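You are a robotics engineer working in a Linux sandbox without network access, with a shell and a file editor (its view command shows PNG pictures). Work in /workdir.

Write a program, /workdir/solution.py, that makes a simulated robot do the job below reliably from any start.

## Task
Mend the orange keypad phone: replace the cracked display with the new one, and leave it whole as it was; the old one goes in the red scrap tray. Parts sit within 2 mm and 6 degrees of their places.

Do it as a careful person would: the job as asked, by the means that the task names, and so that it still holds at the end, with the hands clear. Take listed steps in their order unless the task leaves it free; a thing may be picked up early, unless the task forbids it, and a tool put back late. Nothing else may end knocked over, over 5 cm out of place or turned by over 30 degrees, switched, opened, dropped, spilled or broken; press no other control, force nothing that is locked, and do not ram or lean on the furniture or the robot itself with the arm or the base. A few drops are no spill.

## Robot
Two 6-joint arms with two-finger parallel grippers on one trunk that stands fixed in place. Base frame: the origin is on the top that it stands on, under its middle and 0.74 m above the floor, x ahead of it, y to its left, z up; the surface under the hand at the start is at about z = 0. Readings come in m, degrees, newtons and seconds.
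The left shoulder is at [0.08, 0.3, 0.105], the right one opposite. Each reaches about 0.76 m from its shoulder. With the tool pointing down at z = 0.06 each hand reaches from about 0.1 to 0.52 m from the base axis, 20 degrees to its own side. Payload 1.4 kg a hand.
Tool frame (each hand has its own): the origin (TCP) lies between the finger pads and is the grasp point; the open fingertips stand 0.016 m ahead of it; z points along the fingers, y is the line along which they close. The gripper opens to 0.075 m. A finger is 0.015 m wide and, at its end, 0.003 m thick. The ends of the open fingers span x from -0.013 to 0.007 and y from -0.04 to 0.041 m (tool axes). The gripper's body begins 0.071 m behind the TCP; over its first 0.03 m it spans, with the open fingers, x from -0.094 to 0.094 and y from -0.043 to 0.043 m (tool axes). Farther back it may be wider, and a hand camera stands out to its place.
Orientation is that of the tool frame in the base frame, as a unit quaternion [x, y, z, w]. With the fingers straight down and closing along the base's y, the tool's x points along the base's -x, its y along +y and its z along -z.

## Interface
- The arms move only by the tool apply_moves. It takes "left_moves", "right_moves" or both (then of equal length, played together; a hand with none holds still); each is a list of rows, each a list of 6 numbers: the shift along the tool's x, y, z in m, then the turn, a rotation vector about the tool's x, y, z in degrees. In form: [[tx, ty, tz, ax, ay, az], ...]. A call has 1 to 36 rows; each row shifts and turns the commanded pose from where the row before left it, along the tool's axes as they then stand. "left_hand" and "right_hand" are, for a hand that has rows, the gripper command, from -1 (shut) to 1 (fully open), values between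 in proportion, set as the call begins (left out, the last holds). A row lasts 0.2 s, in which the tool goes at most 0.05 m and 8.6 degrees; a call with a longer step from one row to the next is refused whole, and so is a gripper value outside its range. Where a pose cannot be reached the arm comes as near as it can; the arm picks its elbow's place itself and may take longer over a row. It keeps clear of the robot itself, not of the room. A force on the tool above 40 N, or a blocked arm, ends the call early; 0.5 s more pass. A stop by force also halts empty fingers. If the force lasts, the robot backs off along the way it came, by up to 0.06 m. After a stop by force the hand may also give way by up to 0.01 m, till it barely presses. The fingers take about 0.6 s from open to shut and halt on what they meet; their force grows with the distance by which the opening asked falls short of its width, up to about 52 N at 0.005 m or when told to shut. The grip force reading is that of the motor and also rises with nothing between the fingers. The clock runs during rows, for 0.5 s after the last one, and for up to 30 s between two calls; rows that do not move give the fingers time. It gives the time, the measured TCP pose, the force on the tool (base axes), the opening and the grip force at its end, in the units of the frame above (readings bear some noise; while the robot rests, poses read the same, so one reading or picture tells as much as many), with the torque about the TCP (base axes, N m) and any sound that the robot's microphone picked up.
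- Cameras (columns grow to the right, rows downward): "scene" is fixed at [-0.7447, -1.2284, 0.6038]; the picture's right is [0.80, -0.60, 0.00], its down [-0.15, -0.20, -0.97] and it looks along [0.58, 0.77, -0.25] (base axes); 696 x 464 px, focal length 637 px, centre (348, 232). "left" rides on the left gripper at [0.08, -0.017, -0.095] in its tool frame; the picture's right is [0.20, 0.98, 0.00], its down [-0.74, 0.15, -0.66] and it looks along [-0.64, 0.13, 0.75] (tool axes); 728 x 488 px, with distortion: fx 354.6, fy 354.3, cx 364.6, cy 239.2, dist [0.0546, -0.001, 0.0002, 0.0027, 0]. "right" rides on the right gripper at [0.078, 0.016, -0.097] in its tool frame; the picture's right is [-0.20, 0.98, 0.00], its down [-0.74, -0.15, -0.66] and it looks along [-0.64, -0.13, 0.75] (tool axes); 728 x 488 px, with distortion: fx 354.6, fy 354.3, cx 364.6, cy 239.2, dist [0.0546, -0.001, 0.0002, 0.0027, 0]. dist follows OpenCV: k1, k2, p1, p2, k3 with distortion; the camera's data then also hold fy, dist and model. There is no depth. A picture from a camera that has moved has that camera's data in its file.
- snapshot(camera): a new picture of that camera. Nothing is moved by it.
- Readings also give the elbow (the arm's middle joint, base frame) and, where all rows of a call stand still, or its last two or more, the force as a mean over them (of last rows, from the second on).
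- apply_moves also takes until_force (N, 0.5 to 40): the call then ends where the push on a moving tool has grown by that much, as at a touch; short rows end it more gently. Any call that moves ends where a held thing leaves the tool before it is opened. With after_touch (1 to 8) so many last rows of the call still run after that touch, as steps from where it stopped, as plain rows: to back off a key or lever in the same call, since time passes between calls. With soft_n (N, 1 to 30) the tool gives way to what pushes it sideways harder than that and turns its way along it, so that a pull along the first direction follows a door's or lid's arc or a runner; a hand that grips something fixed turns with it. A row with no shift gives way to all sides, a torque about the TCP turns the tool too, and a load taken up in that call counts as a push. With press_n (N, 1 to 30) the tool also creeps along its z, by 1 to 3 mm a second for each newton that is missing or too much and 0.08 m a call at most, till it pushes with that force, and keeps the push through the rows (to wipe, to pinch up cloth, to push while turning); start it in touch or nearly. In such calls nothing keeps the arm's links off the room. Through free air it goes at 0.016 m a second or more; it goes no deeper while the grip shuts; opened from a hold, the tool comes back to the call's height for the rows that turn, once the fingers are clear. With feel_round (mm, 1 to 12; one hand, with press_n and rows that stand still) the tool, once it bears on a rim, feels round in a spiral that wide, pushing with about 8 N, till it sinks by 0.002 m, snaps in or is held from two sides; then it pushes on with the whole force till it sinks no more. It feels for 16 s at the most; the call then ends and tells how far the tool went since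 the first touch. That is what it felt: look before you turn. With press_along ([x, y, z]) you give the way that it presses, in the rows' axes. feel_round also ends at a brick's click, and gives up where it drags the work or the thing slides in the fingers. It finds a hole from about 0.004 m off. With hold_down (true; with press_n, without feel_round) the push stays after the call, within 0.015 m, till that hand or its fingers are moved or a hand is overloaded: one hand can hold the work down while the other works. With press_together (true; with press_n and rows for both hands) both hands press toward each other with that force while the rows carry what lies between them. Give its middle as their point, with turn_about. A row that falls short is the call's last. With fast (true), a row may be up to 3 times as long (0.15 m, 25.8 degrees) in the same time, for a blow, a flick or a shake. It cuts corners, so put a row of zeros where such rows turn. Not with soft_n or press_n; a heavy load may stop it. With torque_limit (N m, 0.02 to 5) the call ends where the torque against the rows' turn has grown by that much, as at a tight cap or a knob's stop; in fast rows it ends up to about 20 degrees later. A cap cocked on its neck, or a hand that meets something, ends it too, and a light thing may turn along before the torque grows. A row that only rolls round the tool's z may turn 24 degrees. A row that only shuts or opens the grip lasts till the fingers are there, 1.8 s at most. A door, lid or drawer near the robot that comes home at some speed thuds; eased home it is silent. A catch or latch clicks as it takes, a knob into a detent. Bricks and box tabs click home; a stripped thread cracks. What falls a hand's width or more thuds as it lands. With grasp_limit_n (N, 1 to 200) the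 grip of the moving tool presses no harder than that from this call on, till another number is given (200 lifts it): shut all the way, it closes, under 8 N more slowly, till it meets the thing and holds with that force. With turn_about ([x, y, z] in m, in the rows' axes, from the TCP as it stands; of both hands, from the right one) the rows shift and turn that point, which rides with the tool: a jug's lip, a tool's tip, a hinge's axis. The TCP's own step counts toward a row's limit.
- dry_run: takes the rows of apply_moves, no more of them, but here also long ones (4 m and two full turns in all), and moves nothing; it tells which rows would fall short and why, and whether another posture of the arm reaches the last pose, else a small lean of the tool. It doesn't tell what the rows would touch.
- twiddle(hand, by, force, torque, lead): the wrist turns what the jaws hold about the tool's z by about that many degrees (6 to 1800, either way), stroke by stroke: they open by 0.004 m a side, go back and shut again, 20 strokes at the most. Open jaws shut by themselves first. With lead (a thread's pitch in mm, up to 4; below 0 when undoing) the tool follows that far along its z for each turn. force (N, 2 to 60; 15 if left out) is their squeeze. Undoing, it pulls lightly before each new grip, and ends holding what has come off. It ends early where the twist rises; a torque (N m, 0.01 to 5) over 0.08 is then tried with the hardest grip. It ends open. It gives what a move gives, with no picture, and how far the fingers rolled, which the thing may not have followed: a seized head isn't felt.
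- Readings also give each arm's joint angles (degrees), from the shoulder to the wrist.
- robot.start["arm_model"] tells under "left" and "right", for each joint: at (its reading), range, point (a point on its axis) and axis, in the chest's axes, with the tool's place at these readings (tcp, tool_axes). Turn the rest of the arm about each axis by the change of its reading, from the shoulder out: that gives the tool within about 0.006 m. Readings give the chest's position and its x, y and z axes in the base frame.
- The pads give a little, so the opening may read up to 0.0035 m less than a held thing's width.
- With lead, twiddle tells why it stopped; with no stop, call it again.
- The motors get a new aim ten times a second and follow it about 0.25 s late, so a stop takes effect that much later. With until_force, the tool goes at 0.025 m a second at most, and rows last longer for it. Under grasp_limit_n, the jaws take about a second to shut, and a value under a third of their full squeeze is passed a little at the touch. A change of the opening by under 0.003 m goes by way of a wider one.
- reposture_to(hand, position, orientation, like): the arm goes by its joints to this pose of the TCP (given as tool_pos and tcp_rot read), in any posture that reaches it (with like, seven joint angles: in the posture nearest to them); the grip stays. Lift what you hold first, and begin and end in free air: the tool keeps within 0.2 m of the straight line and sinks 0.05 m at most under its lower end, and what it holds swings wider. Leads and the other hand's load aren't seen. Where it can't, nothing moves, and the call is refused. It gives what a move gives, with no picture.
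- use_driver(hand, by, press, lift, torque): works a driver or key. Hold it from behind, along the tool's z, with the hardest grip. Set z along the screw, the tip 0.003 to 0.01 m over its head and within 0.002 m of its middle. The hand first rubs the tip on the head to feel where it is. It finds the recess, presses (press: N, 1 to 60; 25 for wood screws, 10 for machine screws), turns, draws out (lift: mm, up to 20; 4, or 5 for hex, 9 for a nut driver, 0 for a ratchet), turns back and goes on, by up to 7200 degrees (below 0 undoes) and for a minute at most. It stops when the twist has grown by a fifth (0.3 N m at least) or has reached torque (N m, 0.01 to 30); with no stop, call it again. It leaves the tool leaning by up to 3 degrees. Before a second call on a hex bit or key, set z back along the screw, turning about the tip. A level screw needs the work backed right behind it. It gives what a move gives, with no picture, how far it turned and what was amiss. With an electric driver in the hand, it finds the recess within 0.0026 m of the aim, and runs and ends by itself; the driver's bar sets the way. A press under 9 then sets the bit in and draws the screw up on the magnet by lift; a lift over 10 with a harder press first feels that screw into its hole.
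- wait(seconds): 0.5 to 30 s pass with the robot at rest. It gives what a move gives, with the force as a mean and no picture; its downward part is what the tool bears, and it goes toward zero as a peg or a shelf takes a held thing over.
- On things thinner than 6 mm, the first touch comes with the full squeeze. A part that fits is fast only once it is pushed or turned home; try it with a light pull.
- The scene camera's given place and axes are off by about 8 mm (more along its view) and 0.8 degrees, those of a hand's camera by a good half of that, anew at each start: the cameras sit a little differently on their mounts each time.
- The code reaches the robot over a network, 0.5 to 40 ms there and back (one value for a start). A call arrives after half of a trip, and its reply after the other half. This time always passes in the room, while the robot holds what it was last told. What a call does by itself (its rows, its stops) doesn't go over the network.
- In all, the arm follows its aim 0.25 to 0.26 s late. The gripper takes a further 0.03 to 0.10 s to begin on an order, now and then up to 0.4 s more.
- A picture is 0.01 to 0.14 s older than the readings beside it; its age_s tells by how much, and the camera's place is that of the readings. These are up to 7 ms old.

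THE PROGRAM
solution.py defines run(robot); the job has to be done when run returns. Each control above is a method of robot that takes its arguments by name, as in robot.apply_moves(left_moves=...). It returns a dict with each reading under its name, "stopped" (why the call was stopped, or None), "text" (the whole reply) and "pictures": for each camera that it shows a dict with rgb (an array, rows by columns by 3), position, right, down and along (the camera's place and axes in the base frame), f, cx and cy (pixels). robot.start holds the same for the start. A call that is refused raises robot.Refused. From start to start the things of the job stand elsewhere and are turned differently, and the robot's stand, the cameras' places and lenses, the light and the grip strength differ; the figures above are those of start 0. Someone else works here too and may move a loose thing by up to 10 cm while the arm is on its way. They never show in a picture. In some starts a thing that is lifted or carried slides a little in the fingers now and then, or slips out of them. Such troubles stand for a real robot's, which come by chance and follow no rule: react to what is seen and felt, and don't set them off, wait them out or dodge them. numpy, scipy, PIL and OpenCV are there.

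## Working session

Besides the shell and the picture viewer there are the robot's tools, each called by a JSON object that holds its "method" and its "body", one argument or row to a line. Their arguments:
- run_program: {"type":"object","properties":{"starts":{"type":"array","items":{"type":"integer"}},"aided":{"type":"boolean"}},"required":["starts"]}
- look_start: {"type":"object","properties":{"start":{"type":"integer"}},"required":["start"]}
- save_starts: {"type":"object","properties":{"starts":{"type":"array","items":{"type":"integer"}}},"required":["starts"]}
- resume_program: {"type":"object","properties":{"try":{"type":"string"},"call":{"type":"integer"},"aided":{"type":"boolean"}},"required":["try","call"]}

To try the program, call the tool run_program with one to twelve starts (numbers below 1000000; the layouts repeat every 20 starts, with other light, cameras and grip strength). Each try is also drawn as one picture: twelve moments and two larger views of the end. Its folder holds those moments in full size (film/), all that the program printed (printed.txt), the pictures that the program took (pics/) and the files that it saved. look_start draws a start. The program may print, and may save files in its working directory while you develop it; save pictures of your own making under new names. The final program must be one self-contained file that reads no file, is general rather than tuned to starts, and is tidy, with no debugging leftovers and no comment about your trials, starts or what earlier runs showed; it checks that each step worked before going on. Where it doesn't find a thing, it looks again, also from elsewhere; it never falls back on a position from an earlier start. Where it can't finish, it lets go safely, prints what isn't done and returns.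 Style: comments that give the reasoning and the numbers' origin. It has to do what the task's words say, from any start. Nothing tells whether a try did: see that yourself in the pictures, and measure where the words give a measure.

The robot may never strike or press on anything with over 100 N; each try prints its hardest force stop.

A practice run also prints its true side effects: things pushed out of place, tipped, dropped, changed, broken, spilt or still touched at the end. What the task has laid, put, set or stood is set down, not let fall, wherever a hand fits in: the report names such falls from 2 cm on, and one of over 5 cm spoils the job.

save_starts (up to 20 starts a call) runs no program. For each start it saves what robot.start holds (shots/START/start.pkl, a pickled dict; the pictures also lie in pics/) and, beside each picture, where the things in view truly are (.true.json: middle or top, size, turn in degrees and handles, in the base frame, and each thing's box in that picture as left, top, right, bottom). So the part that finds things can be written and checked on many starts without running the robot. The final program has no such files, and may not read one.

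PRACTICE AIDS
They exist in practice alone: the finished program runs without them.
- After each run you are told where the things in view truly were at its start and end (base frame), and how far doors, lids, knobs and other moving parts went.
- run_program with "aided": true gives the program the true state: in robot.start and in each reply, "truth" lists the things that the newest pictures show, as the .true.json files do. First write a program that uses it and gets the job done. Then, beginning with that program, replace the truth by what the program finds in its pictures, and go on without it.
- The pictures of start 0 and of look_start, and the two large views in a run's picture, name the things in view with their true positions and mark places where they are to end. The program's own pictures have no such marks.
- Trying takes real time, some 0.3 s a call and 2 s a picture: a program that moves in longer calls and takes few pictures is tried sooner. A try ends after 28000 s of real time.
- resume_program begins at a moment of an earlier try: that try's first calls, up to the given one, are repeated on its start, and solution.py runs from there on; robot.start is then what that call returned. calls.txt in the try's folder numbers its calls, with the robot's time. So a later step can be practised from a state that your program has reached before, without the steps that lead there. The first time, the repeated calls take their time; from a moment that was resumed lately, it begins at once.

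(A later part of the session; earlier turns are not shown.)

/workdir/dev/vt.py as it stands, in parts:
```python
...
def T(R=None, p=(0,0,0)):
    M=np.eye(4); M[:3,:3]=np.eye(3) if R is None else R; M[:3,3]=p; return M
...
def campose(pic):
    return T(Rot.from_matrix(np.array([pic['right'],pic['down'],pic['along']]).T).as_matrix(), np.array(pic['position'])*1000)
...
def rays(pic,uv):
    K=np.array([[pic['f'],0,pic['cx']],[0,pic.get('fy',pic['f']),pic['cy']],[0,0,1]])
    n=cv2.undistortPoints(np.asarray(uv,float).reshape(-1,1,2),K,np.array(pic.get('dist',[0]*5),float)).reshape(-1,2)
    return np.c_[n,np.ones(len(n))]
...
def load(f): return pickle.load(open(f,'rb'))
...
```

```bash
cd /workdir; cat > dev/core.py <<'EOF'
import cv2
import numpy as np
from scipy.spatial.transform import Rotation

# ------------------------------------------------------------------ geometry
# Lengths are in mm and angles in degrees; a pose is a 4 x 4 matrix.

inv = np.linalg.inv
norm = np.linalg.norm


def pose(x=0.0, y=0.0, z=0.0, rx=0.0, ry=0.0, rz=0.0):
    """The pose of a shift and a rotation vector."""
    m = np.eye(4)
    m[:3, :3] = Rotation.from_rotvec([rx, ry, rz], degrees=True).as_matrix()
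    m[:3, 3] = x, y, z
    return m


def six(m):
    """The shift and the rotation vector of a pose."""
    return np.r_[m[:3, 3], Rotation.from_matrix(m[:3, :3]).as_rotvec(degrees=True)]


def carry_points(m, points):
    return np.asarray(points, float) @ m[:3, :3].T + m[:3, 3]


def yaw_of(m):
    return np.degrees(np.arctan2(m[1, 0], m[0, 0]))


def tilt_of(m):
    return np.degrees(np.arccos(np.clip(m[2, 2], -1, 1)))


# ------------------------------------------------------------------ outlines
# An outline is a table with one row for each point on a thing's edges:
# place (3), direction (3; seen from above the inside lies on its left),
# colour weights (3; on log RGB, the inside scores higher), and the height of the
# edge that shows instead where the wall faces the camera (nan: none shows).

BRIGHT = np.array([1, 1, 1]) / 3
DARK = -BRIGHT


def line(a, b, colour, low=None, step=1.5):
    a, b = np.array(a, float), np.array(b, float)
    n = max(1, int(round(norm(b - a) / step)))
    points = a + np.outer((np.arange(n) + 0.5) / n, b - a)
    foot = points[:, 2] if low is None else np.full(n, low)
    return np.c_[points, np.tile(np.r_[(b - a) / norm(b - a), colour], (n, 1)), foot]


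def arc(x, y, z, radius, start, end, colour, low=None, step=1.5):
    n = max(2, int(round(np.radians(end - start) * radius / step)))
    t = np.radians(start + (end - start) * (np.arange(n) + 0.5) / n)
    return np.c_[x + radius * np.cos(t), y + radius * np.sin(t), np.full(n, z), -np.sin(t), np.cos(t),
                 np.zeros(n), np.tile(colour, (n, 1)), np.full(n, z if low is None else low)]


def box(x0, x1, half, z, colour, radius=1.0, low=None, sides='FLNR', step=1.5):
    """The Far, Left, Near and Right edges of a rectangle; small corners are left out."""
    r = radius
    ends = {'F': ((x1, r - half), (x1, half - r)), 'L': ((x1 - r, half), (x0 + r, half)),
            'N': ((x0, half - r), (x0, r - half)), 'R': ((x0 + r, -half), (x1 - r, -half))}
    rows = [line((*ends[s][0], z), (*ends[s][1], z), colour, low, step) for s in sides]
    if r > 3:
        middles = (x1 - r, half - r), (x0 + r, half - r), (x0 + r, r - half), (x1 - r, r - half)
        rows += [arc(*m, z, r, 90 * i, 90 * i + 90, colour, low, step) for i, m in enumerate(middles)]
    return np.vstack(rows)


def hole(outline):
    """The same edges as the rim of an opening: their walls face inward."""
    return outline * np.r_[1, 1, 1, -1, -1, -1, 1, 1, 1, 1]


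# ------------------------------------------------------------------ pictures

class Picture:
    """A picture with its lens. Poses given to it are in the camera's frame."""

    def __init__(self, data):
        self.rgb = np.ascontiguousarray(data['rgb']).astype(np.float32)
        self.focal = np.array([data['f'], data.get('fy', data['f'])])
        self.centre = np.array([data['cx'], data['cy']])
        self.dist = np.array(data.get('dist', np.zeros(5)), float)
        self.hidden = np.zeros(self.rgb.shape[:2], np.uint8)

    def project(self, points):
        depth = np.maximum(points[..., 2], 1.0)
        x, y = points[..., 0] / depth, points[..., 1] / depth
        k1, k2, p1, p2, k3 = self.dist
        r = np.minimum(x * x + y * y, 4.0)      # the lens formula holds only within the view
        gain = 1 + r * (k1 + r * (k2 + r * k3))
        return np.stack([x * gain + 2 * p1 * x * y + p2 * (r + 2 * x * x),
                         y * gain + 2 * p2 * x * y + p1 * (r + 2 * y * y)], -1) * self.focal + self.centre

    def sample(self, image, uv, outside=0):
        uv = uv.astype(np.float32)
        return cv2.remap(image, uv[..., 0], uv[..., 1], cv2.INTER_LINEAR,
                         borderMode=cv2.BORDER_CONSTANT, borderValue=(outside,) * 3)

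    def shadow(self, at, solids, margin=2):
        """The pixels that convex solids (lists of corners) cover."""
        mask = np.zeros_like(self.hidden)
        for corners in solids:
            hull = cv2.convexHull(self.project(carry_points(at, corners)).round().astype(np.int32))
            cv2.fillConvexPoly(mask, hull, 255)
            cv2.polylines(mask, [hull], True, 255, 2 * margin + 1)
        return mask

    def edges_in_view(self, outline, at, hidden):
        """An outline's visible points, with their pixels, outward normals and colours."""
        points, along = outline[:, :3].copy(), outline[:, 3:6]
        eye = inv(at)[:3, 3] - points
        facing = eye[:, 0] * along[:, 1] - eye[:, 1] * along[:, 0] > 0
        points[facing, 2] = outline[facing, 9]
        keep = np.isfinite(points[:, 2])
        points, along, colour = points[keep], along[keep], outline[keep, 6:9]
        uv = self.project(carry_points(at, points))
        way = self.project(carry_points(at, points + 0.1 * along)) - uv
        way /= norm(way, axis=1, keepdims=True) + 1e-9
        normal = np.c_[-way[:, 1], way[:, 0]]
        if not len(uv):
            return points, uv, normal, colour
        keep = self.sample(hidden, uv[None] + np.array([-2.5, 0, 2.5])[:, None, None] * normal, 255).max(0) == 0
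        return points[keep], uv[keep], normal[keep], colour[keep]

    def find_edges(self, uv, normal, colour, reach, hidden):
        """For each point the offset (px, along its normal) and the contrast of the best edge."""
        steps = np.arange(-reach - 3, reach + 3.1, 0.5)
        line_uv = uv[:, None] + steps[:, None] * normal[:, None]
        side = (normal[:, ::-1] * [1, -1])[:, None]
        rgb = sum(self.sample(self.rgb, line_uv + k * side) for k in (-1, 0, 1)) / 3
        # Ratios of colours don't change with light or colour cast; 15 levels damp the grain in the dark.
        score = np.einsum('nsc,nc->ns', np.log(rgb + 15), colour)
        fall = score[:, 4:-8] - score[:, 8:-4]
        fall[(self.sample(hidden, line_uv, 255) > 0)[:, 6:-6]] = 0
        padded = np.pad(fall, ((0, 0), (1, 1)), mode='edge')
        peak = (fall >= padded[:, :-2]) & (fall >= padded[:, 2:])
        nearness = 1 - 0.6 * np.abs(steps[6:-6]) / reach
        best = np.argmax(peak * np.tanh(fall / 0.3) * nearness, axis=1)
        rows = np.arange(len(uv))
        # The log pulls a peak toward the dark side, so the edge is placed where the plain colours cross halfway.
        near = rgb[rows[:, None], best[:, None] + 6 + np.arange(-3, 4)]
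        jump = near[:, 0] - near[:, -1]
        share = np.einsum('nsc,nc->ns', near - near[:, -1:], jump) / ((jump ** 2).sum(1)[:, None] + 1e-6)
        return steps[best + 6] + 0.5 * (share.clip(0, 1).sum(1) - 3.5), fall[rows, best]

    def fit(self, outline, guess, spread, reaches=(8, 5, 3, 2), hidden=None):
        """Moves a pose till the outline lies on the picture's edges.

        spread says how far the guess may be off, along and about the thing's own axes.
        Returns the pose, the share of the visible points that lie on an edge, and their number."""
        hidden = self.hidden if hidden is None else self.hidden | hidden
        at, stiffness = guess, np.diag(1 / np.square(np.array(spread, float)))
        for reach in reaches:
            points, uv, normal, colour = self.edges_in_view(outline, at, hidden)
            if len(points) < 12:
                return at, 0.0, 0
            offset, contrast = self.find_edges(uv, normal, colour, reach, hidden)
            goal = uv + offset[:, None] * normal
            # Neighbouring points err alike, so each counts as if good to only 1 px.
            trust = np.clip((contrast - 0.03) / 0.1, 0, 1)
            for width in (0.6 * reach, 0.4 * reach, 0.3 * reach):
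                here = self.project(carry_points(at, points))
                miss = ((goal - here) * normal).sum(1)
                slopes = np.stack([((self.project(carry_points(at @ nudge, points)) - here) * normal).sum(1)
                                   for nudge in NUDGES], 1) / 0.01
                weight = trust / (1 + (miss / width) ** 2) ** 2
                step = np.linalg.solve(slopes.T @ (slopes * weight[:, None]) + stiffness,
                                       slopes.T @ (weight * miss) - stiffness @ six(inv(guess) @ at))
                at = at @ pose(*step)
        hits = (trust > 0.3) & (np.abs(miss - slopes @ step) < 1.0)
        return at, hits.mean(), int(hits.sum())


NUDGES = [pose(*row) for row in 0.01 * np.eye(6)]
EOF
cat >> dev/vt.py <<'EOF'
def draw(P, items, s=2, roi=None, hidden=None, rot=True):
    im=cv2.resize((255*(P.rgb[...,::-1]/255)**0.8).astype(np.uint8),None,fx=s,fy=s,interpolation=cv2.INTER_CUBIC)
    hidden=P.hidden if hidden is None else hidden
    for it in items:
        o,at=it[:2]; h=hidden if len(it)<3 or it[2] is None else hidden|it[2]
        pts,uv,n,c=P.edges_in_view(o,at,h)
        if len(uv)==0: continue
        off,con=P.find_edges(uv,n,c,2,h)
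        for u,d,k in zip(uv,off,con):
            cv2.circle(im,tuple(((u+.5)*s*16-8).round().astype(int)),16,(0,255,0) if abs(d)<1 and k>0.06 else (0,0,255),-1,cv2.LINE_AA,4)
    if roi: im=im[int(roi[2]*s):int(roi[3]*s),int(roi[0]*s):int(roi[1]*s)]
    return cv2.rotate(im,cv2.ROTATE_180) if rot else im
def grid(ims,cols):
    h=max(i.shape[0] for i in ims); w=max(i.shape[1] for i in ims)
    ims=[cv2.copyMakeBorder(i,0,h-i.shape[0],0,w-i.shape[1],cv2.BORDER_CONSTANT) for i in ims]
    while len(ims)%cols: ims.append(np.zeros_like(ims[0]))
    return np.vstack([np.hstack(ims[r:r+cols]) for r in range(0,len(ims),cols)])
def bundle(build, params, free, obs, poses, priors, rounds=(4,3,2,2), psig=5.0, verbose=True):
    """obs: list of (Picture, fn(params,poses)->list of (outline, at[,hidden])); poses: dict name->4x4; priors: name->(pose, spread)."""
    names=list(poses); p0=dict(params)
    for reach in rounds:
        fixed=[]
        for P,fn in obs:
            fx=[]
            for it in fn(params,poses):
                o,at=it[:2]; h=P.hidden if len(it)<3 or it[2] is None else P.hidden|it[2]
                eye=inv(at)[:3,3]-o[:,:3]; facing=eye[:,0]*o[:,4]-eye[:,1]*o[:,3]>0
                pts=o[:,:3].copy(); pts[facing,2]=o[facing,9]
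                vis=P.edges_in_view(o,at,h)
                if len(vis[0])==0: fx.append(None); continue
                idx=np.nanargmin(np.nan_to_num(norm(pts[None]-vis[0][:,None],axis=2)+norm(o[None,:,6:9]-vis[3][:,None],axis=2),nan=1e9),axis=1)
                off,con=P.find_edges(*vis[1:],reach,h); k=con>0.06
                fx.append((idx[k],facing[idx[k]],(vis[1]+off[:,None]*vis[2])[k],vis[2][k],len(o)))
            fixed.append(fx)
        def unpack(v):
            q=dict(params); q.update({k:params[k]+v[i] for i,k in enumerate(free)})
            return q,{n:poses[n]@pose(*v[len(free)+6*i:len(free)+6*i+6]) for i,n in enumerate(names)}
        def res(v):
            q,ps=unpack(v); r=[]
            for (P,fn),fx in zip(obs,fixed):
                for it,f in zip(fn(q,ps),fx):
                    if f is None: continue
                    o,at=it[:2]; idx,fa,goal,n,L=f
                    assert len(o)==L
                    pts=o[idx,:3].copy(); pts[fa,2]=o[idx[fa],9]
                    r.append(((goal-P.project(carry_points(at,pts)))*n).sum(1))
            r=np.concatenate(r)
            pr=[[(q[k]-p0[k])/psig for k in free]]+[six(inv(priors[n][0])@ps[n])/np.array(priors[n][1]) for n in priors]
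            return r,np.concatenate(pr)
        v=np.zeros(len(free)+6*len(names)); r,pr=res(v)
        J=np.stack([(np.r_[res(v+e*1e-3)]-np.r_[r,pr])/1e-3 for e in np.eye(len(v))],1)
        for it in range(6):
            rr=r+J[:len(r)]@v
            w=np.r_[1/(1+(rr/(0.25*reach+0.8*(it<2)))**2)**2,np.ones(len(pr))]
            H=J.T@(J*w[:,None])+1e-6*np.eye(len(v)); v=-np.linalg.solve(H,J.T@(w*np.r_[r,pr]))
        params,poses=unpack(v); rr=r+J[:len(r)]@v
        if verbose: print('reach',reach,'n',len(rr),'median',np.median(np.abs(rr)).round(3),'in',(np.abs(rr)<1).mean().round(3))
    sd=np.sqrt(np.diag(np.linalg.inv(H)))
    if verbose: print(' '.join('%s=%.2f(%.2f)'%(k,params[k],sd[i]*0.5) for i,k in enumerate(free)))
    return params,poses
def seg(a,b,colour,n,low=None,trim=0.0):
    a,b=np.array(a,float),np.array(b,float); d=(b-a)/norm(b-a); a=a+trim*d; b=b-trim*d
    return line(a,b,colour,low,step=norm(b-a)/n)
def rbox(x0,x1,half,z,colour,nx,ny,r=1.0,low=None,sides='FLNR',na=0,yc=0):
    ends = {'F': ((x1, r - half), (x1, half - r)), 'L': ((x1 - r, half), (x0 + r, half)),'N': ((x0, half - r), (x0, r - half)), 'R': ((x0 + r, -half), (x1 - r, -half))}
    rows=[seg((*ends[s][0],z),(*ends[s][1],z),colour,ny if s in 'FN' else nx,low) for s in sides]
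    if na:
        for i,m in enumerate([(x1 - r, half - r), (x0 + r, half - r), (x0 + r, r - half), (x1 - r, r - half)]): rows.append(arc(*m,z,r,90*i,90*i+90,colour,low,np.pi/2*r/na))
    o=np.vstack(rows); o[:,1]+=yc; return o
EOF
cat > /tmp/fing.py <<'EOF'
exec(open('dev/vt.py').read()); exec(open('dev/core.py').read())
# grip frame G: origin between tips, x fwd, z up
TG=pose(0,0,16,0,180,0)
d=load('runs/005_start0/f75.pkl'); l=d['last']
WT=T(Rot.from_quat(l['left_tcp_rot']).as_matrix(),np.array(l['left_tool_pos'])*1000)
GC=inv(WT@TG)@campose(d['pic']); print('G<-C nominal',six(GC)); print(GC)
# triangulate from run 004 (open) and 003 (shut), start 2
pic=load('runs/004_start2/b2.pkl')['pic']
def tri(u1,u2,dy):
    r=rays(pic,[u1,u2])@GC[:3,:3].T; o=GC[:3,3]
    A=np.c_[r[0],-r[1]]; s=np.linalg.lstsq(A,[0,-dy,0],rcond=None)[0]
    return o+r[0]*s[0], o+r[1]*s[1]
print('tip outer L',tri((254,188),(361,207),37.45))
print('knee L',tri((218,234),(347,255),37.45))
print('tip outer R',tri((468,224),(370,208),-37.45))
print('knee R',tri((501,276),(387,261),-37.45))
print('inner L/R',tri((262,190),(461,223),74.9), tri((261,220),(452,242),74.9))
EOF
python3 /tmp/fing.py
```

```text
G<-C nominal [-79.888 -16.489 110.631  93.647 115.051  42.96 ]
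[[ -0.203   0.739   0.642 -79.888]
 [  0.979   0.153   0.133 -16.489]
 [ -0.001   0.656  -0.755 110.631]
 [  0.      0.      0.      1.   ]]
tip outer L (array([ -6.818, -40.139,   7.031]), array([-6.595, -2.691,  7.189]))
knee L (array([ -7.031, -44.23 ,  32.725]), array([-6.656, -6.787, 33.079]))
tip outer R (array([-6.218, 38.172,  6.116]), array([-6.112,  0.723,  6.191]))
knee R (array([-6.211, 43.348, 31.585]), array([-5.702,  5.911, 32.069]))
inner L/R (array([ -4.148, -38.15 ,   3.625]), array([-4.309, 36.75 ,  3.511])) (array([  7.978, -37.898,   5.648]), array([ 5.5  , 36.864,  3.603]))
```

```bash
cd /workdir; python3 - <<'EOF'
s=open('dev/core.py').read()
s=s.replace('''    def fit(self, outline,''','''    def search(self, outline, guesses, shifts, slack, hidden=None):
        """Tries every guess with every shift (along its own axes); returns (score, pose) for each guess, best first.

        An edge counts if it lies within slack px of where the outline puts it."""
        hidden = self.hidden if hidden is None else self.hidden | hidden
        logs = np.log(cv2.blur(self.rgb, (3, 3)) + 15)
        logs[hidden > 0] = np.nan
        found = []
        for guess in guesses:
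            points, _, normal, colour = self.edges_in_view(outline, guess, np.zeros_like(hidden))
            if len(points) < 12:
                continue
            uv = self.project(carry_points(guess, points[None] + shifts[:, None]))
            step = self.sample(logs, uv - slack * normal, np.nan) - self.sample(logs, uv + slack * normal, np.nan)
            votes = np.tanh(np.einsum('snc,nc->sn', step, colour) / 0.2)
            scores = np.nansum(votes, axis=1) / len(points)
            found.append((scores.max(), guess @ pose(*shifts[scores.argmax()])))
        return sorted(found, key=lambda item: -item[0])

    def fit(self, outline,''')
s+='''

def lattice(x, y, z, step):
    """All shifts within +-x, +-y and +-z, a step apart."""
    axes = [step * np.arange(-int(r / step), int(r / step) + 1) for r in (x, y, z)]
    return np.stack(np.meshgrid(*axes), -1).reshape(-1, 3)
'''
open('dev/core.py','w').write(s)
EOF
cat > /tmp/fing.py <<'EOF'
exec(open('dev/vt.py').read()); exec(open('dev/core.py').read())
GC=T(Rot.from_matrix(np.array([[-0.20,0.98,0],[0.74,0.15,0.66],[0.64,0.13,-0.75]]).T).as_matrix(),(-80,-17,111))
print(six(GC))
CG0=inv(GC)
q={}
V=dict(E=(-9,24,55),D=(-5,6.2,27),A=(-2.5,2.2,1),B=(-2.5,0,0),C=(4.5,0,0),F=(17,0,35))
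for s in 'ab':
    for k,v in V.items():
        for c,x in zip('xyz',v): q[s+k+c]=x
def fing(q,w,inner=True):
    rows=[]
    for s,sg in (('a',-1),('b',1)):
        v={k:np.array([q[s+k+'x'],sg*(w/2+q[s+k+'y']),q[s+k+'z']]) for k in V}
        segs=[('E','D',14,2),('D','A',14,1.5),('A','B',2,0.5)]
        if inner and (sg>0 and w>20 or w>55): segs+=[('B','C',3,1.2),('C','F',16,1.5)]
        for a,b,n,t in segs:
            o=seg(v[a],v[b],DARK,n,trim=t)
            if sg>0: o[:,3:6]*=-1
            rows.append(o)
    return np.vstack(rows)
obs=[];poses={};pri={};ims=[]
for s in range(20):
    ds=[]
    st=load(f'shots/{s}/start.pkl'); ds.append((st['pictures']['left'],st['left_opening']))
    for f in sorted(glob.glob(f'runs/005_start{s}/*.pkl')):
        if f.split('/')[-1][0] in 'fb': d=load(f); ds.append((d['pic'],d['last']['left_opening']))
    ds=[(Picture(p),w*1000) for p,w in ds]
    P,w=ds[min(1,len(ds)-1)]
    o=fing(q,w)
    sc,at=P.search(o,[CG0],lattice(12,12,12,1.5),3)[0]
    at,sh,n=P.fit(o,at,(3,3,3,.3,.3,.3),(5,3,2))
    print(s,round(sc,2),round(sh,2),six(inv(CG0)@at),[round(w,1) for _,w in ds] if len(ds)>1 else '')
    if s<6: ims.append(draw(P,[(o,at)],1.5,(100,620,150,420)))
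    if sh<0.4: continue
    poses[s]=at; pri[s]=(CG0,(3,3,3,.3,.3,.3))
    for P,w in ds: obs.append((P,lambda q,ps,s=s,w=w:[(fing(q,w),ps[s])]))
free=[k for k in q if k[1:] not in ('By','Cy','Fy','Ez','Fz')]
q,poses=bundle(None,q,free,obs,poses,pri,rounds=(6,4,3,2,2))
E=np.array([six(inv(CG0)@poses[s]) for s in poses]); print(E.mean(0),E.std(0))
pickle.dump((q,poses),open('/tmp/fing.pkl','wb'))
ims=[draw(P,fn(q,poses),1.5,(100,620,150,420)) for P,fn in obs[:6]]
cv2.imwrite('v/m.jpg',grid(ims,2))
EOF
time python3 /tmp/fing.py
```

```text
[-80.    -17.    111.     93.778 114.778  43.037]
0 0.19 0.1 [ -4.309  -7.18  -11.856   0.094   0.034  -0.081] [74.9, 74.9, 0.0, 30.0, 44.9, 60.1, 74.9]
1 0.17 0.14 [-9.836 -7.242  2.891  0.025 -0.    -0.018] [74.9, 74.9, 0.0, 30.0, 45.1, 60.0, 74.9]
2 0.26 0.26 [ 4.48  -9.888 12.89  -0.02  -0.013  0.028] 
3 0.19 0.11 [-12.628  -7.371 -10.169   0.024   0.015  -0.01 ] 
4 0.17 0.14 [-9.99  12.17   4.139 -0.069 -0.024  0.055] 
5 0.19 0.22 [11.999 -0.093 12.388 -0.047  0.025  0.025] [75.0, 75.0, 0.0, 29.9, 45.1, 60.0, 75.0]
6 0.15 0.08 [ 3.047 -7.636  8.945  0.021  0.007 -0.014] 
7 0.18 0.05 [ 7.202  2.077 -4.225  0.03   0.008 -0.017] 
8 0.16 0.08 [-9.555 -6.264 -8.902  0.02  -0.    -0.018] [74.9, 74.9, 0.0, 30.1, 45.1, 59.8, 74.9]
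9 0.22 0.15 [11.391  3.178 11.8    0.005 -0.006  0.015] 
10 0.2 0.15 [  8.677 -11.911  -4.613   0.038  -0.018  -0.024] 
11 0.16 0.09 [ -0.492 -12.193  -5.707  -0.011   0.006   0.009] [74.9, 74.9, 0.0, 30.1, 45.1, 59.8, 74.9]
12 0.24 0.12 [ 5.5   -0.993  7.19  -0.007 -0.013  0.011] 
13 0.24 0.16 [  5.824  -5.969 -11.638   0.042  -0.001  -0.022] 
14 0.27 0.29 [11.429  6.057  7.003  0.21   0.013 -0.098] 
15 0.07 0.09 [11.12   1.484  9.217 -0.015 -0.004  0.009] 
16 0.14 0.07 [ 9.553 -0.964  4.382 -0.004  0.003 -0.001] 
17 0.18 0.12 [13.294  9.094 11.308 -0.004  0.013  0.001] 
18 0.15 0.09 [  5.849  -8.876 -12.533   0.006   0.006  -0.006] [75.0, 75.0, 0.0, 30.0, 45.0, 60.0, 75.0]
19 0.25 0.17 [12.569  3.827  6.83  -0.01  -0.002 -0.001] Traceback (most recent call last):
  File "/tmp/fing.py", line 38, in <module>
    q,poses=bundle(None,q,free,obs,poses,pri,rounds=(6,4,3,2,2))
            ~~~~~~^^^^^^^^^^^^^^^^^^^^^^^^^^^^^^^^^^^^^^^^^^^^^^
  File "<string>", line 92, in bundle
  File "<string>", line 89, in res
ValueError: need at least one array to concatenate

real	0m2.507s
user	0m2.089s
sys	0m0.580s
```

```bash
cd /workdir; sed -i 's/if sg>0: o\[:,3:6\]/if sg<0: o[:,3:6]/' /tmp/fing.py; time python3 /tmp/fing.py | cut -c1-400
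```

```text
[-80.    -17.    111.     93.778 114.778  43.037]
0 0.52 0.21 [-12.253   3.064  -1.374   0.038   0.025  -0.06 ] [74.9, 74.9, 0.0, 30.0, 44.9, 60.1, 74.9]
1 0.4 0.31 [-8.038 -0.212  9.299  0.113  0.059 -0.118] [74.9, 74.9, 0.0, 30.0, 45.1, 60.0, 74.9]
2 0.5 0.22 [-0.506 -0.243  2.064 -0.131  0.067  0.078] 
3 0.46 0.28 [-2.155 -0.032 -8.435 -0.014 -0.04   0.028] 
4 0.54 0.3 [-0.383 -3.691 -0.6    0.069  0.038 -0.055] 
5 0.47 0.3 [-0.65  -7.56  -8.499 -0.038  0.04   0.005] [75.0, 75.0, 0.0, 29.9, 45.1, 60.0, 75.0]
6 0.5 0.34 [-1.234  1.947 -8.535 -0.008  0.016 -0.023] 
7 0.4 0.29 [-9.289  1.145 -3.643 -0.024  0.018  0.007] 
8 0.51 0.24 [-7.775 -0.574  8.496  0.279  0.072 -0.218] [74.9, 74.9, 0.0, 30.1, 45.1, 59.8, 74.9]
9 0.47 0.23 [-1.473 -2.989 -3.837  0.069  0.004 -0.031] 
10 0.49 0.31 [ -2.252  -0.995 -11.102  -0.076   0.065   0.037] 
11 0.53 0.21 [-6.725 -2.575  0.469  0.058  0.007 -0.039] [74.9, 74.9, 0.0, 30.1, 45.1, 59.8, 74.9]
12 0.48 0.32 [-2.762 -4.667 -6.15  -0.075  0.04   0.04 ] 
13 0.49 0.27 [ -0.04    2.07  -11.703   0.077   0.012  -0.051] 
14 0.55 0.36 [-1.312 -0.704 -3.02  -0.02   0.002  0.019] 
15 0.48 0.17 [-0.817 -6.024  2.485 -0.068 -0.047  0.047] 
16 0.49 0.27 [-0.612 -3.259 -6.136  0.135 -0.044 -0.116] 
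17 0.47 0.22 [ 2.823  1.235 -3.552 -0.063 -0.007  0.063] 
18 0.54 0.28 [-2.583 -0.241  0.513 -0.001  0.044 -0.017] [75.0, 75.0, 0.0, 30.0, 45.0, 60.0, 75.0]
19 0.48 0.34 [-1.183 -2.946 -3.234  0.094  0.009 -0.083] Traceback (most recent call last):
  File "/tmp/fing.py", line 38, in <module>
    q,poses=bundle(None,q,free,obs,poses,pri,rounds=(6,4,3,2,2))
            ~~~~~~^^^^^^^^^^^^^^^^^^^^^^^^^^^^^^^^^^^^^^^^^^^^^^
  File "<string>", line 92, in bundle
  File "<string>", line 89, in res
ValueError: need at least one array to concatenate

real	0m2.331s
user	0m2.249s
sys	0m0.388s
```

```bash
cd /workdir; cat > /tmp/t.py <<'EOF'
exec(open('dev/vt.py').read()); exec(open('dev/core.py').read())
GC=T(Rot.from_matrix(np.array([[-0.20,0.98,0],[0.74,0.15,0.66],[0.64,0.13,-0.75]]).T).as_matrix(),(-80,-17,111))
pic=load('runs/004_start2/b2.pkl')['pic']
def pl(u,ax,val):
    r=(rays(pic,[u])@GC[:3,:3].T)[0]; o=GC[:3,3]; return o+r*(val-o[ax])/r[ax]
for u in [(262,190),(261,218),(238,328),(196,328)]: print(u,pl(u,1,-38.1))
for u in [(461,223),(452,242),(444,328),(507,328)]: print(u,pl(u,1,36.8))
for u in [(254,188),(218,234),(170,272),(468,224),(501,276),(547,328)]: print(u,pl(u,0,-6.5))
EOF
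python3 /tmp/t.py
```

```text
(262, 190) [ -6.574 -38.1     7.578]
(261, 218) [  4.999 -38.1     8.63 ]
(238, 328) [ 25.93  -38.1    41.411]
(196, 328) [-13.569 -38.1    68.358]
(461, 223) [-3.014 36.8    2.67 ]
(452, 242) [ 6.794 36.8    2.946]
(444, 328) [29.208 36.8   28.783]
(507, 328) [-7.609 36.8   53.786]
(254, 188) [ -6.5   -40.887   7.091]
(218, 234) [ -6.5   -45.131  32.587]
(170, 272) [ -6.5   -51.656  48.811]
(468, 224) [-6.5   37.103  7.491]
(501, 276) [-6.5   42.232 32.744]
(547, 328) [-6.5   50.041 51.005]
```

```bash
cd /workdir; python3 - <<'EOF'
s=open('/tmp/fing.py').read()
s=s.replace("V=dict(E=(-9,24,55),D=(-5,6.2,27),A=(-2.5,2.2,1),B=(-2.5,0,0),C=(4.5,0,0),F=(17,0,35))","V=dict(E=(-6.5,13.3,45),D=(-6.5,6.2,27),A=(-6.5,1.8,2),B=(-4.5,0,0),C=(6,0,0),F=(26,0,29))")
s=s.replace("if sh<0.4: continue","if sh<0.25: continue").replace("rounds=(6,4,3,2,2)","rounds=(6,5,4,3,3,2,2)").replace("lattice(12,12,12,1.5)","lattice(13,13,13,1.5)")
s=s.replace("    print(s,round(sc,2)","    if s<6: print(s,round(sc,2)")
open('/tmp/fing.py','w').write(s)
EOF
time python3 /tmp/fing.py | cut -c1-700
```

```text
[-80.    -17.    111.     93.778 114.778  43.037]
0 0.97 0.85 [-10.396   2.119  -0.945   0.219   0.116  -0.09 ] [74.9, 74.9, 0.0, 30.0, 44.9, 60.1, 74.9]
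1 0.9 0.87 [-5.044 -0.371  7.706  0.002  0.276  0.049] [74.9, 74.9, 0.0, 30.0, 45.1, 60.0, 74.9]
2 0.98 0.86 [ 0.709 -1.322  3.411 -0.026  0.061  0.031] 
3 0.86 0.69 [-0.391  0.301 -5.894  0.376  0.106 -0.223] 
4 0.92 0.87 [ 2.525 -3.888 -1.939 -0.011  0.185  0.062] 
5 0.95 0.91 [-0.745 -7.611  1.522  0.433  0.115 -0.145] [75.0, 75.0, 0.0, 29.9, 45.1, 60.0, 75.0]
reach 6 n 4960 median 0.245 in 0.902
reach 5 n 4962 median 0.242 in 0.897
reach 4 n 4957 median 0.217 in 0.903
reach 3 n 4948 median 0.186 in 0.902
reach 3 n 4944 median 0.185 in 0.903
reach 2 n 4926 median 0.176 in 0.903
reach 2 n 4927 median 0.172 in 0.904
aEx=-7.91(0.34) aEy=14.05(0.17) aDx=-7.33(0.33) aDy=7.58(0.06) aDz=28.49(0.35) aAx=-7.20(0.33) aAy=2.62(0.06) aAz=0.43(0.38) aBx=-6.61(0.37) aBz=1.21(0.42) aCx=4.59(0.40) aCz=1.23(0.43) aFx=23.73(0.48) bEx=-8.93(0.34) bEy=12.09(0.21) bDx=-8.61(0.33) bDy=6.23(0.11) bDz=29.86(0.37) bAx=-8.79(0.33) bAy=1.38(0.10) bAz=3.41(0.38) bBx=-6.29(0.34) bBz=1.30(0.34) bCx=4.81(0.33) bCz=1.18(0.34) bFx=27.54(0.42)
[-0.31  -1.398  0.171  0.008 -0.001 -0.033] [3.852 2.696 3.926 0.256 0.143 0.186]
real	0m39.099s
user	0m39.677s
sys	0m0.627s
```

View /workdir/v/m.jpg

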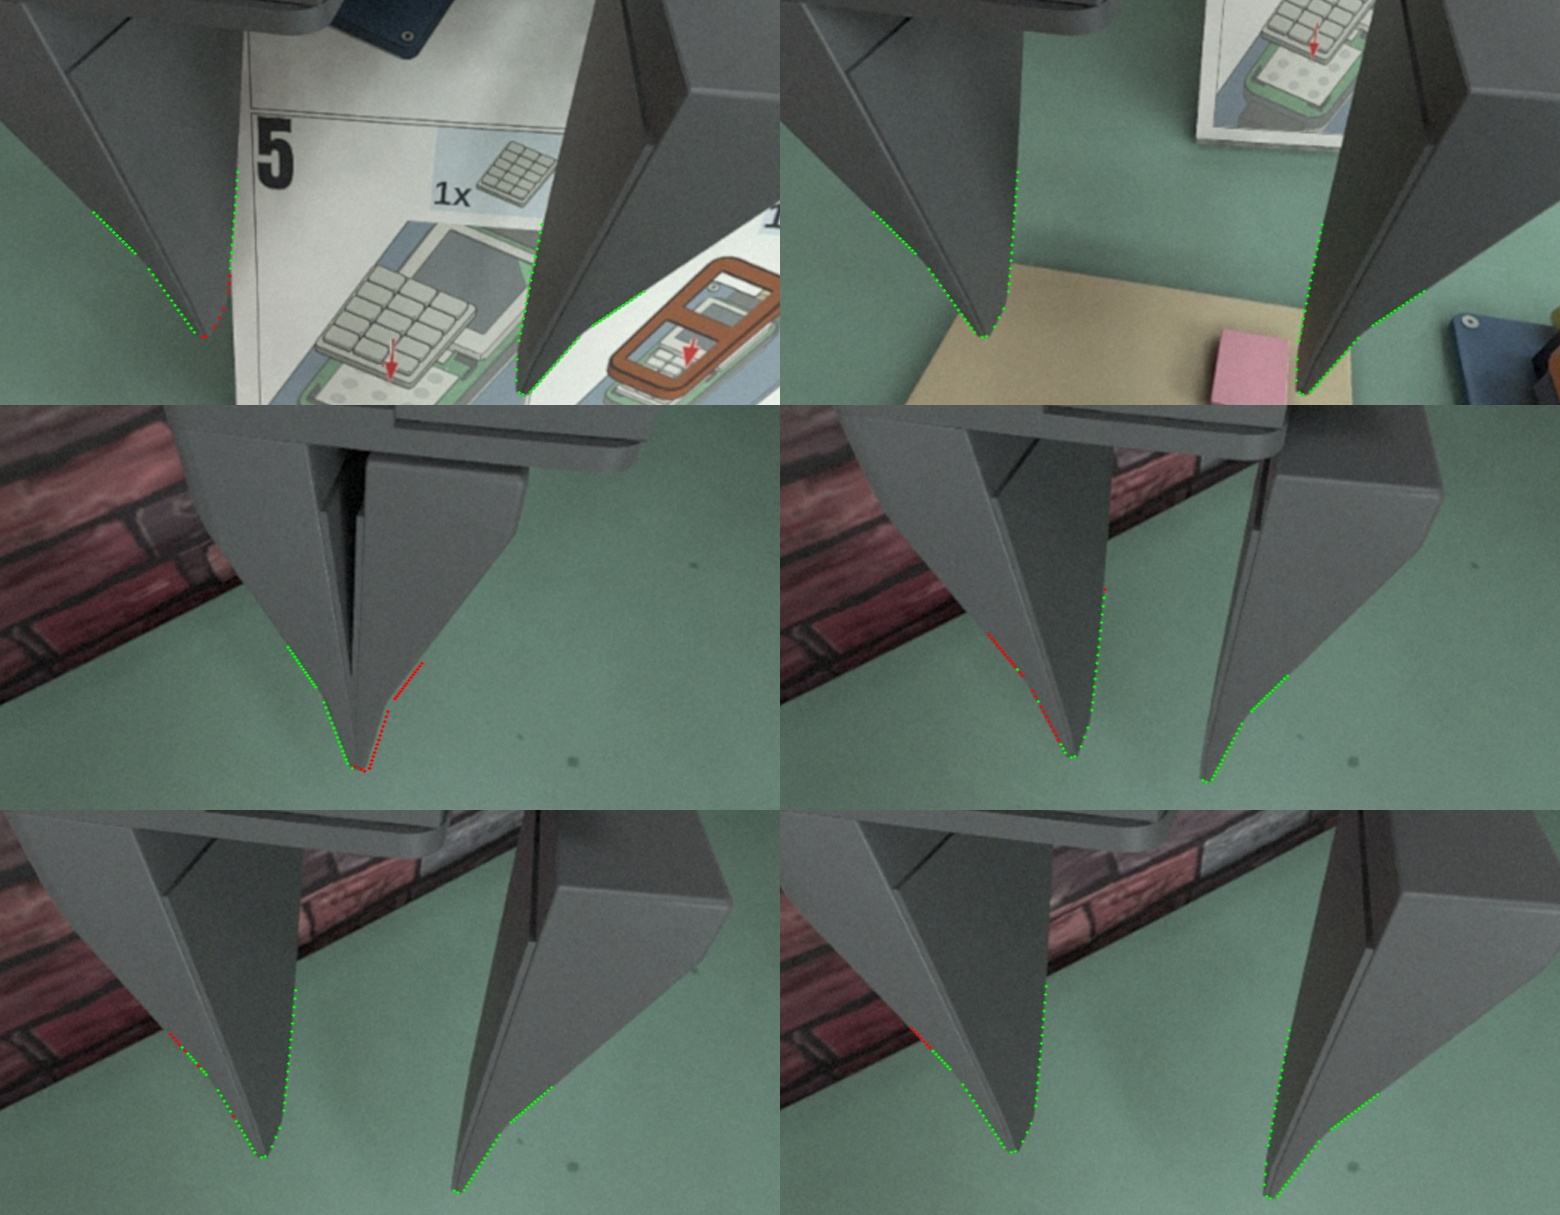

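```bash
cd /workdir; cat > /tmp/fing.py <<'EOF'
exec(open('dev/vt.py').read()); exec(open('dev/core.py').read())
GC=T(Rot.from_matrix(np.array([[-0.20,0.98,0],[0.74,0.15,0.66],[0.64,0.13,-0.75]]).T).as_matrix(),(-80,-17,111))
GR=T(Rot.from_matrix(np.array([[0.20,0.98,0],[0.74,-0.15,0.66],[0.64,-0.13,-0.75]]).T).as_matrix(),(-78,16,113))
CG0=inv(GC)
q={}
V=dict(E=(-8.4,13,45),D=(-8,6.9,29),A=(-8,2,2),B=(-6.4,0,1.2),C=(4.7,0,1.2),F=(25.5,0,29))
for k,v in V.items():
    for c,x in zip('xyz',v): q[k+c]=x
q['k']=0
FC=np.array([0.3,-1.3,0])
def fing(q,w,side=1):
    rows=[]; w=75+(w-75)*(1+q['k']/100)
    for sg in (-1,1):
        v={k:np.array([q[k+'x'],sg*(w/2+q[k+'y']),q[k+'z']]) for k in V}
        segs=[('E','D',14,2),('D','A',14,1.5),('A','B',2,0.5)]
        if (sg*side>0 and w>20 or w>55): segs+=[('B','C',3,1.2),('C','F',16,1.5)]
        for a,b,n,t in segs:
            o=seg(v[a],v[b],FC,n,trim=t)
            if sg<0: o[:,3:6]*=-1
            rows.append(o)
    return np.vstack(rows)
obs=[];poses={};pri={};ims=[]
for s in range(20):
  for side,name,C0 in ((1,'left',CG0),(-1,'right',inv(GR))):
    ds=[]
    st=load(f'shots/{s}/start.pkl'); ds.append((st['pictures'][name],st[name+'_opening']))
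    for f in sorted(glob.glob(f'runs/005_start{s}/*.pkl')):
        if side>0 and f.split('/')[-1][0] in 'fb' and not f.endswith('f0.pkl'): d=load(f); ds.append((d['pic'],d['last']['left_opening']))
    ds=[(Picture(p),w*1000) for p,w in ds]
    P,w=ds[min(1,len(ds)-1)]
    o=fing(q,w,side)
    sc,at=P.search(o,[C0],lattice(13,13,13,1.5),3)[0]
    at,sh,n=P.fit(o,at,(3,3,3,.3,.3,.3),(5,3,2))
    if sh<0.5: print('drop',s,name,sh); continue
    poses[s,side]=at; pri[s,side]=(C0,(3.5,3.5,3.5,.35,.35,.35))
    for P,w in ds: obs.append((P,lambda q,ps,s=s,w=w,side=side:[(fing(q,w,side),ps[s,side])]))
free=[k for k in q if k not in ('Ez','Fz')]
q,poses=bundle(None,q,free,obs,poses,pri,rounds=(5,3,2,2))
for side in (1,-1):
    E=np.array([six(inv(pri[s][0])@poses[s]) for s in poses if s[1]==side]); print(E.mean(0),E.std(0))
pickle.dump((q,poses),open('/tmp/fing.pkl','wb'))
ims=[draw(P,fn(q,poses),1.2,(100,620,150,420)) for P,fn in obs[:9]]
cv2.imwrite('v/m.jpg',grid(ims,3))
EOF
time python3 /tmp/fing.py | cut -c1-700
```

```text
drop 6 right 0.35714285714285715
reach 5 n 6249 median 0.128 in 0.962
reach 3 n 6215 median 0.128 in 0.97
reach 2 n 6184 median 0.125 in 0.974
reach 2 n 6173 median 0.125 in 0.975
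Ex=-8.66(0.51) Ey=12.59(0.52) Dx=-8.49(0.51) Dy=6.72(0.30) Dz=30.62(0.58) Ax=-8.51(0.51) Ay=1.88(0.27) Az=3.50(0.74) Bx=-7.92(0.53) By=-0.76(0.25) Bz=4.27(0.74) Cx=2.81(0.59) Cy=-0.78(0.25) Cz=4.20(0.74) Fx=25.45(1.19) Fy=-0.10(0.27) k=-1.82(0.66)
[-0.328 -1.722 -0.617  0.039  0.001 -0.12 ] [3.828 2.66  3.868 0.241 0.166 0.213]
[ 0.213  0.415  0.888 -0.084 -0.001  0.016] [3.1   3.45  4.021 0.21  0.142 0.129]
real	0m54.786s
user	0m55.044s
sys	0m0.847s
```

```bash
cd /workdir; sed -i "s/free=\[k for k in q if k not in ('Ez','Fz')\]/free=[k for k in q if k not in ('Ez','Fz','k')]/; s/rounds=(5,3,2,2)/rounds=(5,3,2)/" /tmp/fing.py; cp /tmp/fing.py dev/ba_fing.py; python3 /tmp/fing.py | tail -3| cut -c1-700
cat > /tmp/ph.py <<'EOF'
exec(open('dev/vt.py').read()); exec(open('dev/core.py').read())
OR=np.array([1,0,-1.]); BL=np.array([0,-1.,1])
q=dict(zc=41,L=56,Wd=25,r=11,zs=40.5,zl=31, b0=7.5,b1=48.5,bw=18.5,zb=41, k0=-44.3,k1=-3.7,kw=16.3,zk=42,kg=0.5,
  p0=-85,p1=85,pw=40,zp=6,zp0=0,sx=79,sy=34,sr=3,zsc=6.3, w0=11,w1=45,ww=15)
def model(q):
    rows=[rbox(-q['L'],q['L'],q['Wd'],q['zs'],OR,40,12,q['r'],q['zl'],na=8),
      rbox(q['b0'],q['b1'],q['bw'],q['zb'],-OR,20,18,2.5),
      rbox(q['p0'],q['p1'],q['pw'],q['zp'],BL,60,30,5,q['zp0'])]
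    px=(q['k1']-q['k0']+2*q['kg'])/5; py=(2*q['kw']+2*q['kg'])/3
    for i in range(5):
        for j in (-1,0,1):
            rows.append(rbox(q['k0']+i*px,q['k0']+(i+1)*px-2*q['kg'],py/2-q['kg'],q['zk'],BRIGHT,3,4,1.2,np.nan,yc=j*py))
    for a in (-1,1):
        for b in (-1,1): rows.append(arc(a*q['sx'],b*q['sy'],q['zsc'],q['sr'],0,360,BRIGHT,None,2*np.pi*q['sr']/10))
    return np.vstack(rows)
def fmask(P,CG,w):
    sol=[[(x,s*(w/2+y),z) for x,y,z in [(-7,0,2),(5,0,2),(-7,3,2),(5,3,2),(-7,7.5,29),(26,0,29),(-7,0,29)]] for s in (-1,1)]
    sol+=[[(x,s*(w/2+y),z) for x,y,z in [(-7,7.5,29),(26,0,29),(-7,0,29),(-9,32,75),(50,0,75),(-9,0,75),(30,20,75)]] for s in (-1,1)]
    return P.shadow(CG,sol,3)
fq,fposes=load('/tmp/fing.pkl')
obs=[];poses={};ims=[]
fs=[(f,2) for f in sorted(glob.glob('runs/004_start2/p?.pkl'))]+[(f'runs/005_start{s}/{n}.pkl',s) for s in (0,1,8,11,18) for n in ('p1','p2')]
o=model(q)
for f,s in fs:
    d=load(f); P=Picture(d['pic']); P.hidden=fmask(P,fposes[s,1],75)
    c=[t for t in json.load(open(f'shots/{s}/pics/000_scene.true.json'))['things'] if t['name']=='orange front cover'][0]['centre']
    WP=pose(c[0]*1000+.0,c[1]*1000,0)
    g=inv(campose(d['pic']))@WP
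    oc=o[:136+76]
    sc,at=P.search(oc,[g@pose(rz=a) for a in (-4,-2,0,2,4)],lattice(20,20,12,2),4)[0]
    at,sh,n=P.fit(oc,at,(5,5,5,4,4,4),(8,6,4,3))
    at,sh,n=P.fit(o,at,(5,5,5,4,4,4),(4,3,3))
    poses[f]=at; obs.append((P,lambda q,ps,f=f:[(model(q),ps[f])]))
free=[k for k in q if k not in ('zc','L','zb','w0','w1','ww')]
q,poses=bundle(None,q,free,obs,poses,{},rounds=(4,4,3,2,2))
for f,s in fs:
    d=load(f); l=d['last']; c=[t for t in json.load(open(f'shots/{s}/pics/000_scene.true.json'))['things'] if t['name']=='orange front cover'][0]['centre']
    WG=pose(c[0]*1000,c[1]*1000,0)@inv(poses[f])@fposes[s,1]
    RG=T(Rot.from_quat(l['left_tcp_rot']).as_matrix(),np.array(l['left_tool_pos'])*1000)@pose(0,0,16,0,180,0)
    print(f[5:],RG[:3,3].round(0),round(yaw_of(RG)),'dpos',(WG[:3,3]-RG[:3,3]).round(1),'drot(base)',six(WG@inv(RG))[3:].round(1),'hand',six(inv(RG)@WG)[3:].round(1))
pickle.dump((q,poses),open('/tmp/ph.pkl','wb'))
cv2.imwrite('v/m.jpg',grid([draw(P,fn(q,poses),1.7,(130,600,0,260)) for P,fn in [obs[i] for i in (1,3,4,8)]],2))
EOF
time python3 /tmp/ph.py
```

```text
Ex=-7.46(0.28) Ey=13.99(0.13) Dx=-7.31(0.27) Dy=7.54(0.03) Dz=29.26(0.29) Ax=-7.33(0.28) Ay=2.60(0.03) Az=1.64(0.29) Bx=-6.72(0.30) By=-0.07(0.06) Bz=2.40(0.33) Cx=4.31(0.30) Cy=-0.12(0.04) Cz=2.38(0.30) Fx=28.43(0.40) Fy=0.67(0.04)
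[-0.198 -1.438 -0.747  0.046  0.    -0.121] [3.9   2.707 3.957 0.251 0.167 0.213]
[ 0.312  0.136  0.762 -0.078  0.     0.013] [3.153 3.515 4.068 0.211 0.141 0.131]
reach 4 n 8272 median 0.146 in 0.946
reach 4 n 8307 median 0.128 in 0.97
reach 3 n 8273 median 0.126 in 0.973
reach 2 n 8250 median 0.125 in 0.976
reach 2 n 8252 median 0.123 in 0.976
Wd=24.97(0.01) r=11.46(0.05) zs=40.35(0.06) zl=30.70(0.07) b0=5.69(0.03) b1=47.06(0.05) bw=18.70(0.01) k0=-43.33(0.02) k1=-4.90(0.03) kw=15.73(0.02) zk=41.25(0.05) kg=0.57(0.01) p0=-84.56(0.06) p1=84.58(0.08) pw=39.67(0.03) zp=7.62(0.13) zp0=0.85(0.11) sx=78.86(0.06) sy=33.97(0.03) sr=3.01(0.02) zsc=9.14(0.09)
004_start2/p1.pkl [263. 186. 102.] 0 dpos [ 1.2 -6.7 -0.8] drot(base) [-1.  -4.1 -0.5] hand [-1.  -4.1 -0.5]
004_start2/p2.pkl [285. 189.  68.] 0 dpos [ 1.5 -5.6 -8. ] drot(base) [-1.  -4.4 -0.8] hand [-0.7 -4.4 -1.1]
004_start2/p3.pkl [277. 203.  70.] 35 dpos [ 1.9 -2.2 -4.5] drot(base) [-0.1 -4.6 -0.8] hand [-2.4 -3.7 -1.5]
004_start2/p4.pkl [266. 217.  55.] 70 dpos [-0.3  2.  -4.2] drot(base) [ 0.6 -4.5 -0.8] hand [-3.4 -2.1 -2.4]
004_start2/p5.pkl [254. 171. 100.] 70 dpos [ -2.1 -10.8   1.1] drot(base) [-1.7 -3.  -0.4] hand [-3.4  0.6  0.8]
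004_start2/p6.pkl [270. 173.  82.] -50 dpos [  0.3 -10.8  -4.2] drot(base) [-2.4 -3.8 -0.5] hand [ 1.4 -4.3 -0.3]
004_start2/p7.pkl [249. 160.  64.] -110 dpos [ -6.2 -15.9  -6. ] drot(base) [-3.2 -2.4 -0.4] hand [ 3.2 -2.2  1. ]
004_start2/p8.pkl [259. 195. 100.] -110 dpos [ -0.9 -11.1   2.2] drot(base) [-1.9 -4.  -0.7] hand [ 4.3 -0.4 -1.4]
005_start0/p1.pkl [196. 186. 100.] 0 dpos [ 1.5  1.  -2.6] drot(base) [ 0.5 -0.9  0.3] hand [ 0.5 -0.9  0.3]
005_start0/p2.pkl [212. 186.  61.] 0 dpos [ 0.9  0.2 -2.2] drot(base) [ 0.6 -0.9  0.2] hand [ 0.6 -0.9  0.2]
005_start1/p1.pkl [297. 337.  99.] 0 dpos [ 1.4  2.6 -1.2] drot(base) [ 1.4 -3.6  0.1] hand [ 1.4 -3.6  0.1]
005_start1/p2.pkl [313. 339.  61.] 0 dpos [ 1.5  3.1 -0.6] drot(base) [ 1.5 -3.4  0.3] hand [ 1.5 -3.4  0.3]
005_start8/p1.pkl [249. 287. 100.] 0 dpos [ 0.9 -1.2 -1.6] drot(base) [ 0.2 -2.1  2.7] hand [ 0.2 -2.1  2.7]
005_start8/p2.pkl [264. 288.  60.] 0 dpos [ 1.4 -0.5 -1.2] drot(base) [ 0.1 -2.1  2.9] hand [ 0.2 -2.1  2.9]
005_start11/p1.pkl [249. 186. 102.] 0 dpos [ 2.1  6.2 -2.6] drot(base) [ 2.2  1.1 -1.9] hand [ 2.2  1.1 -1.8]
005_start11/p2.pkl [263. 186.  61.] 0 dpos [ 1.4  5.5 -2.2] drot(base) [ 2.2  1.2 -2. ] hand [ 2.2  1.2 -2. ]
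005_start18/p1.pkl [295. 337. 100.] 0 dpos [ 0.1 -0.8 -1.3] drot(base) [-0.5 -0.5 -1.8] hand [-0.5 -0.5 -1.8]
005_start18/p2.pkl [312. 339.  60.] 0 dpos [ 0.7  0.1 -1. ] drot(base) [-0.6 -0.3 -1.8] hand [-0.6 -0.3 -1.8]
real	1m10.083s
user	1m10.416s
sys	0m1.725s
```

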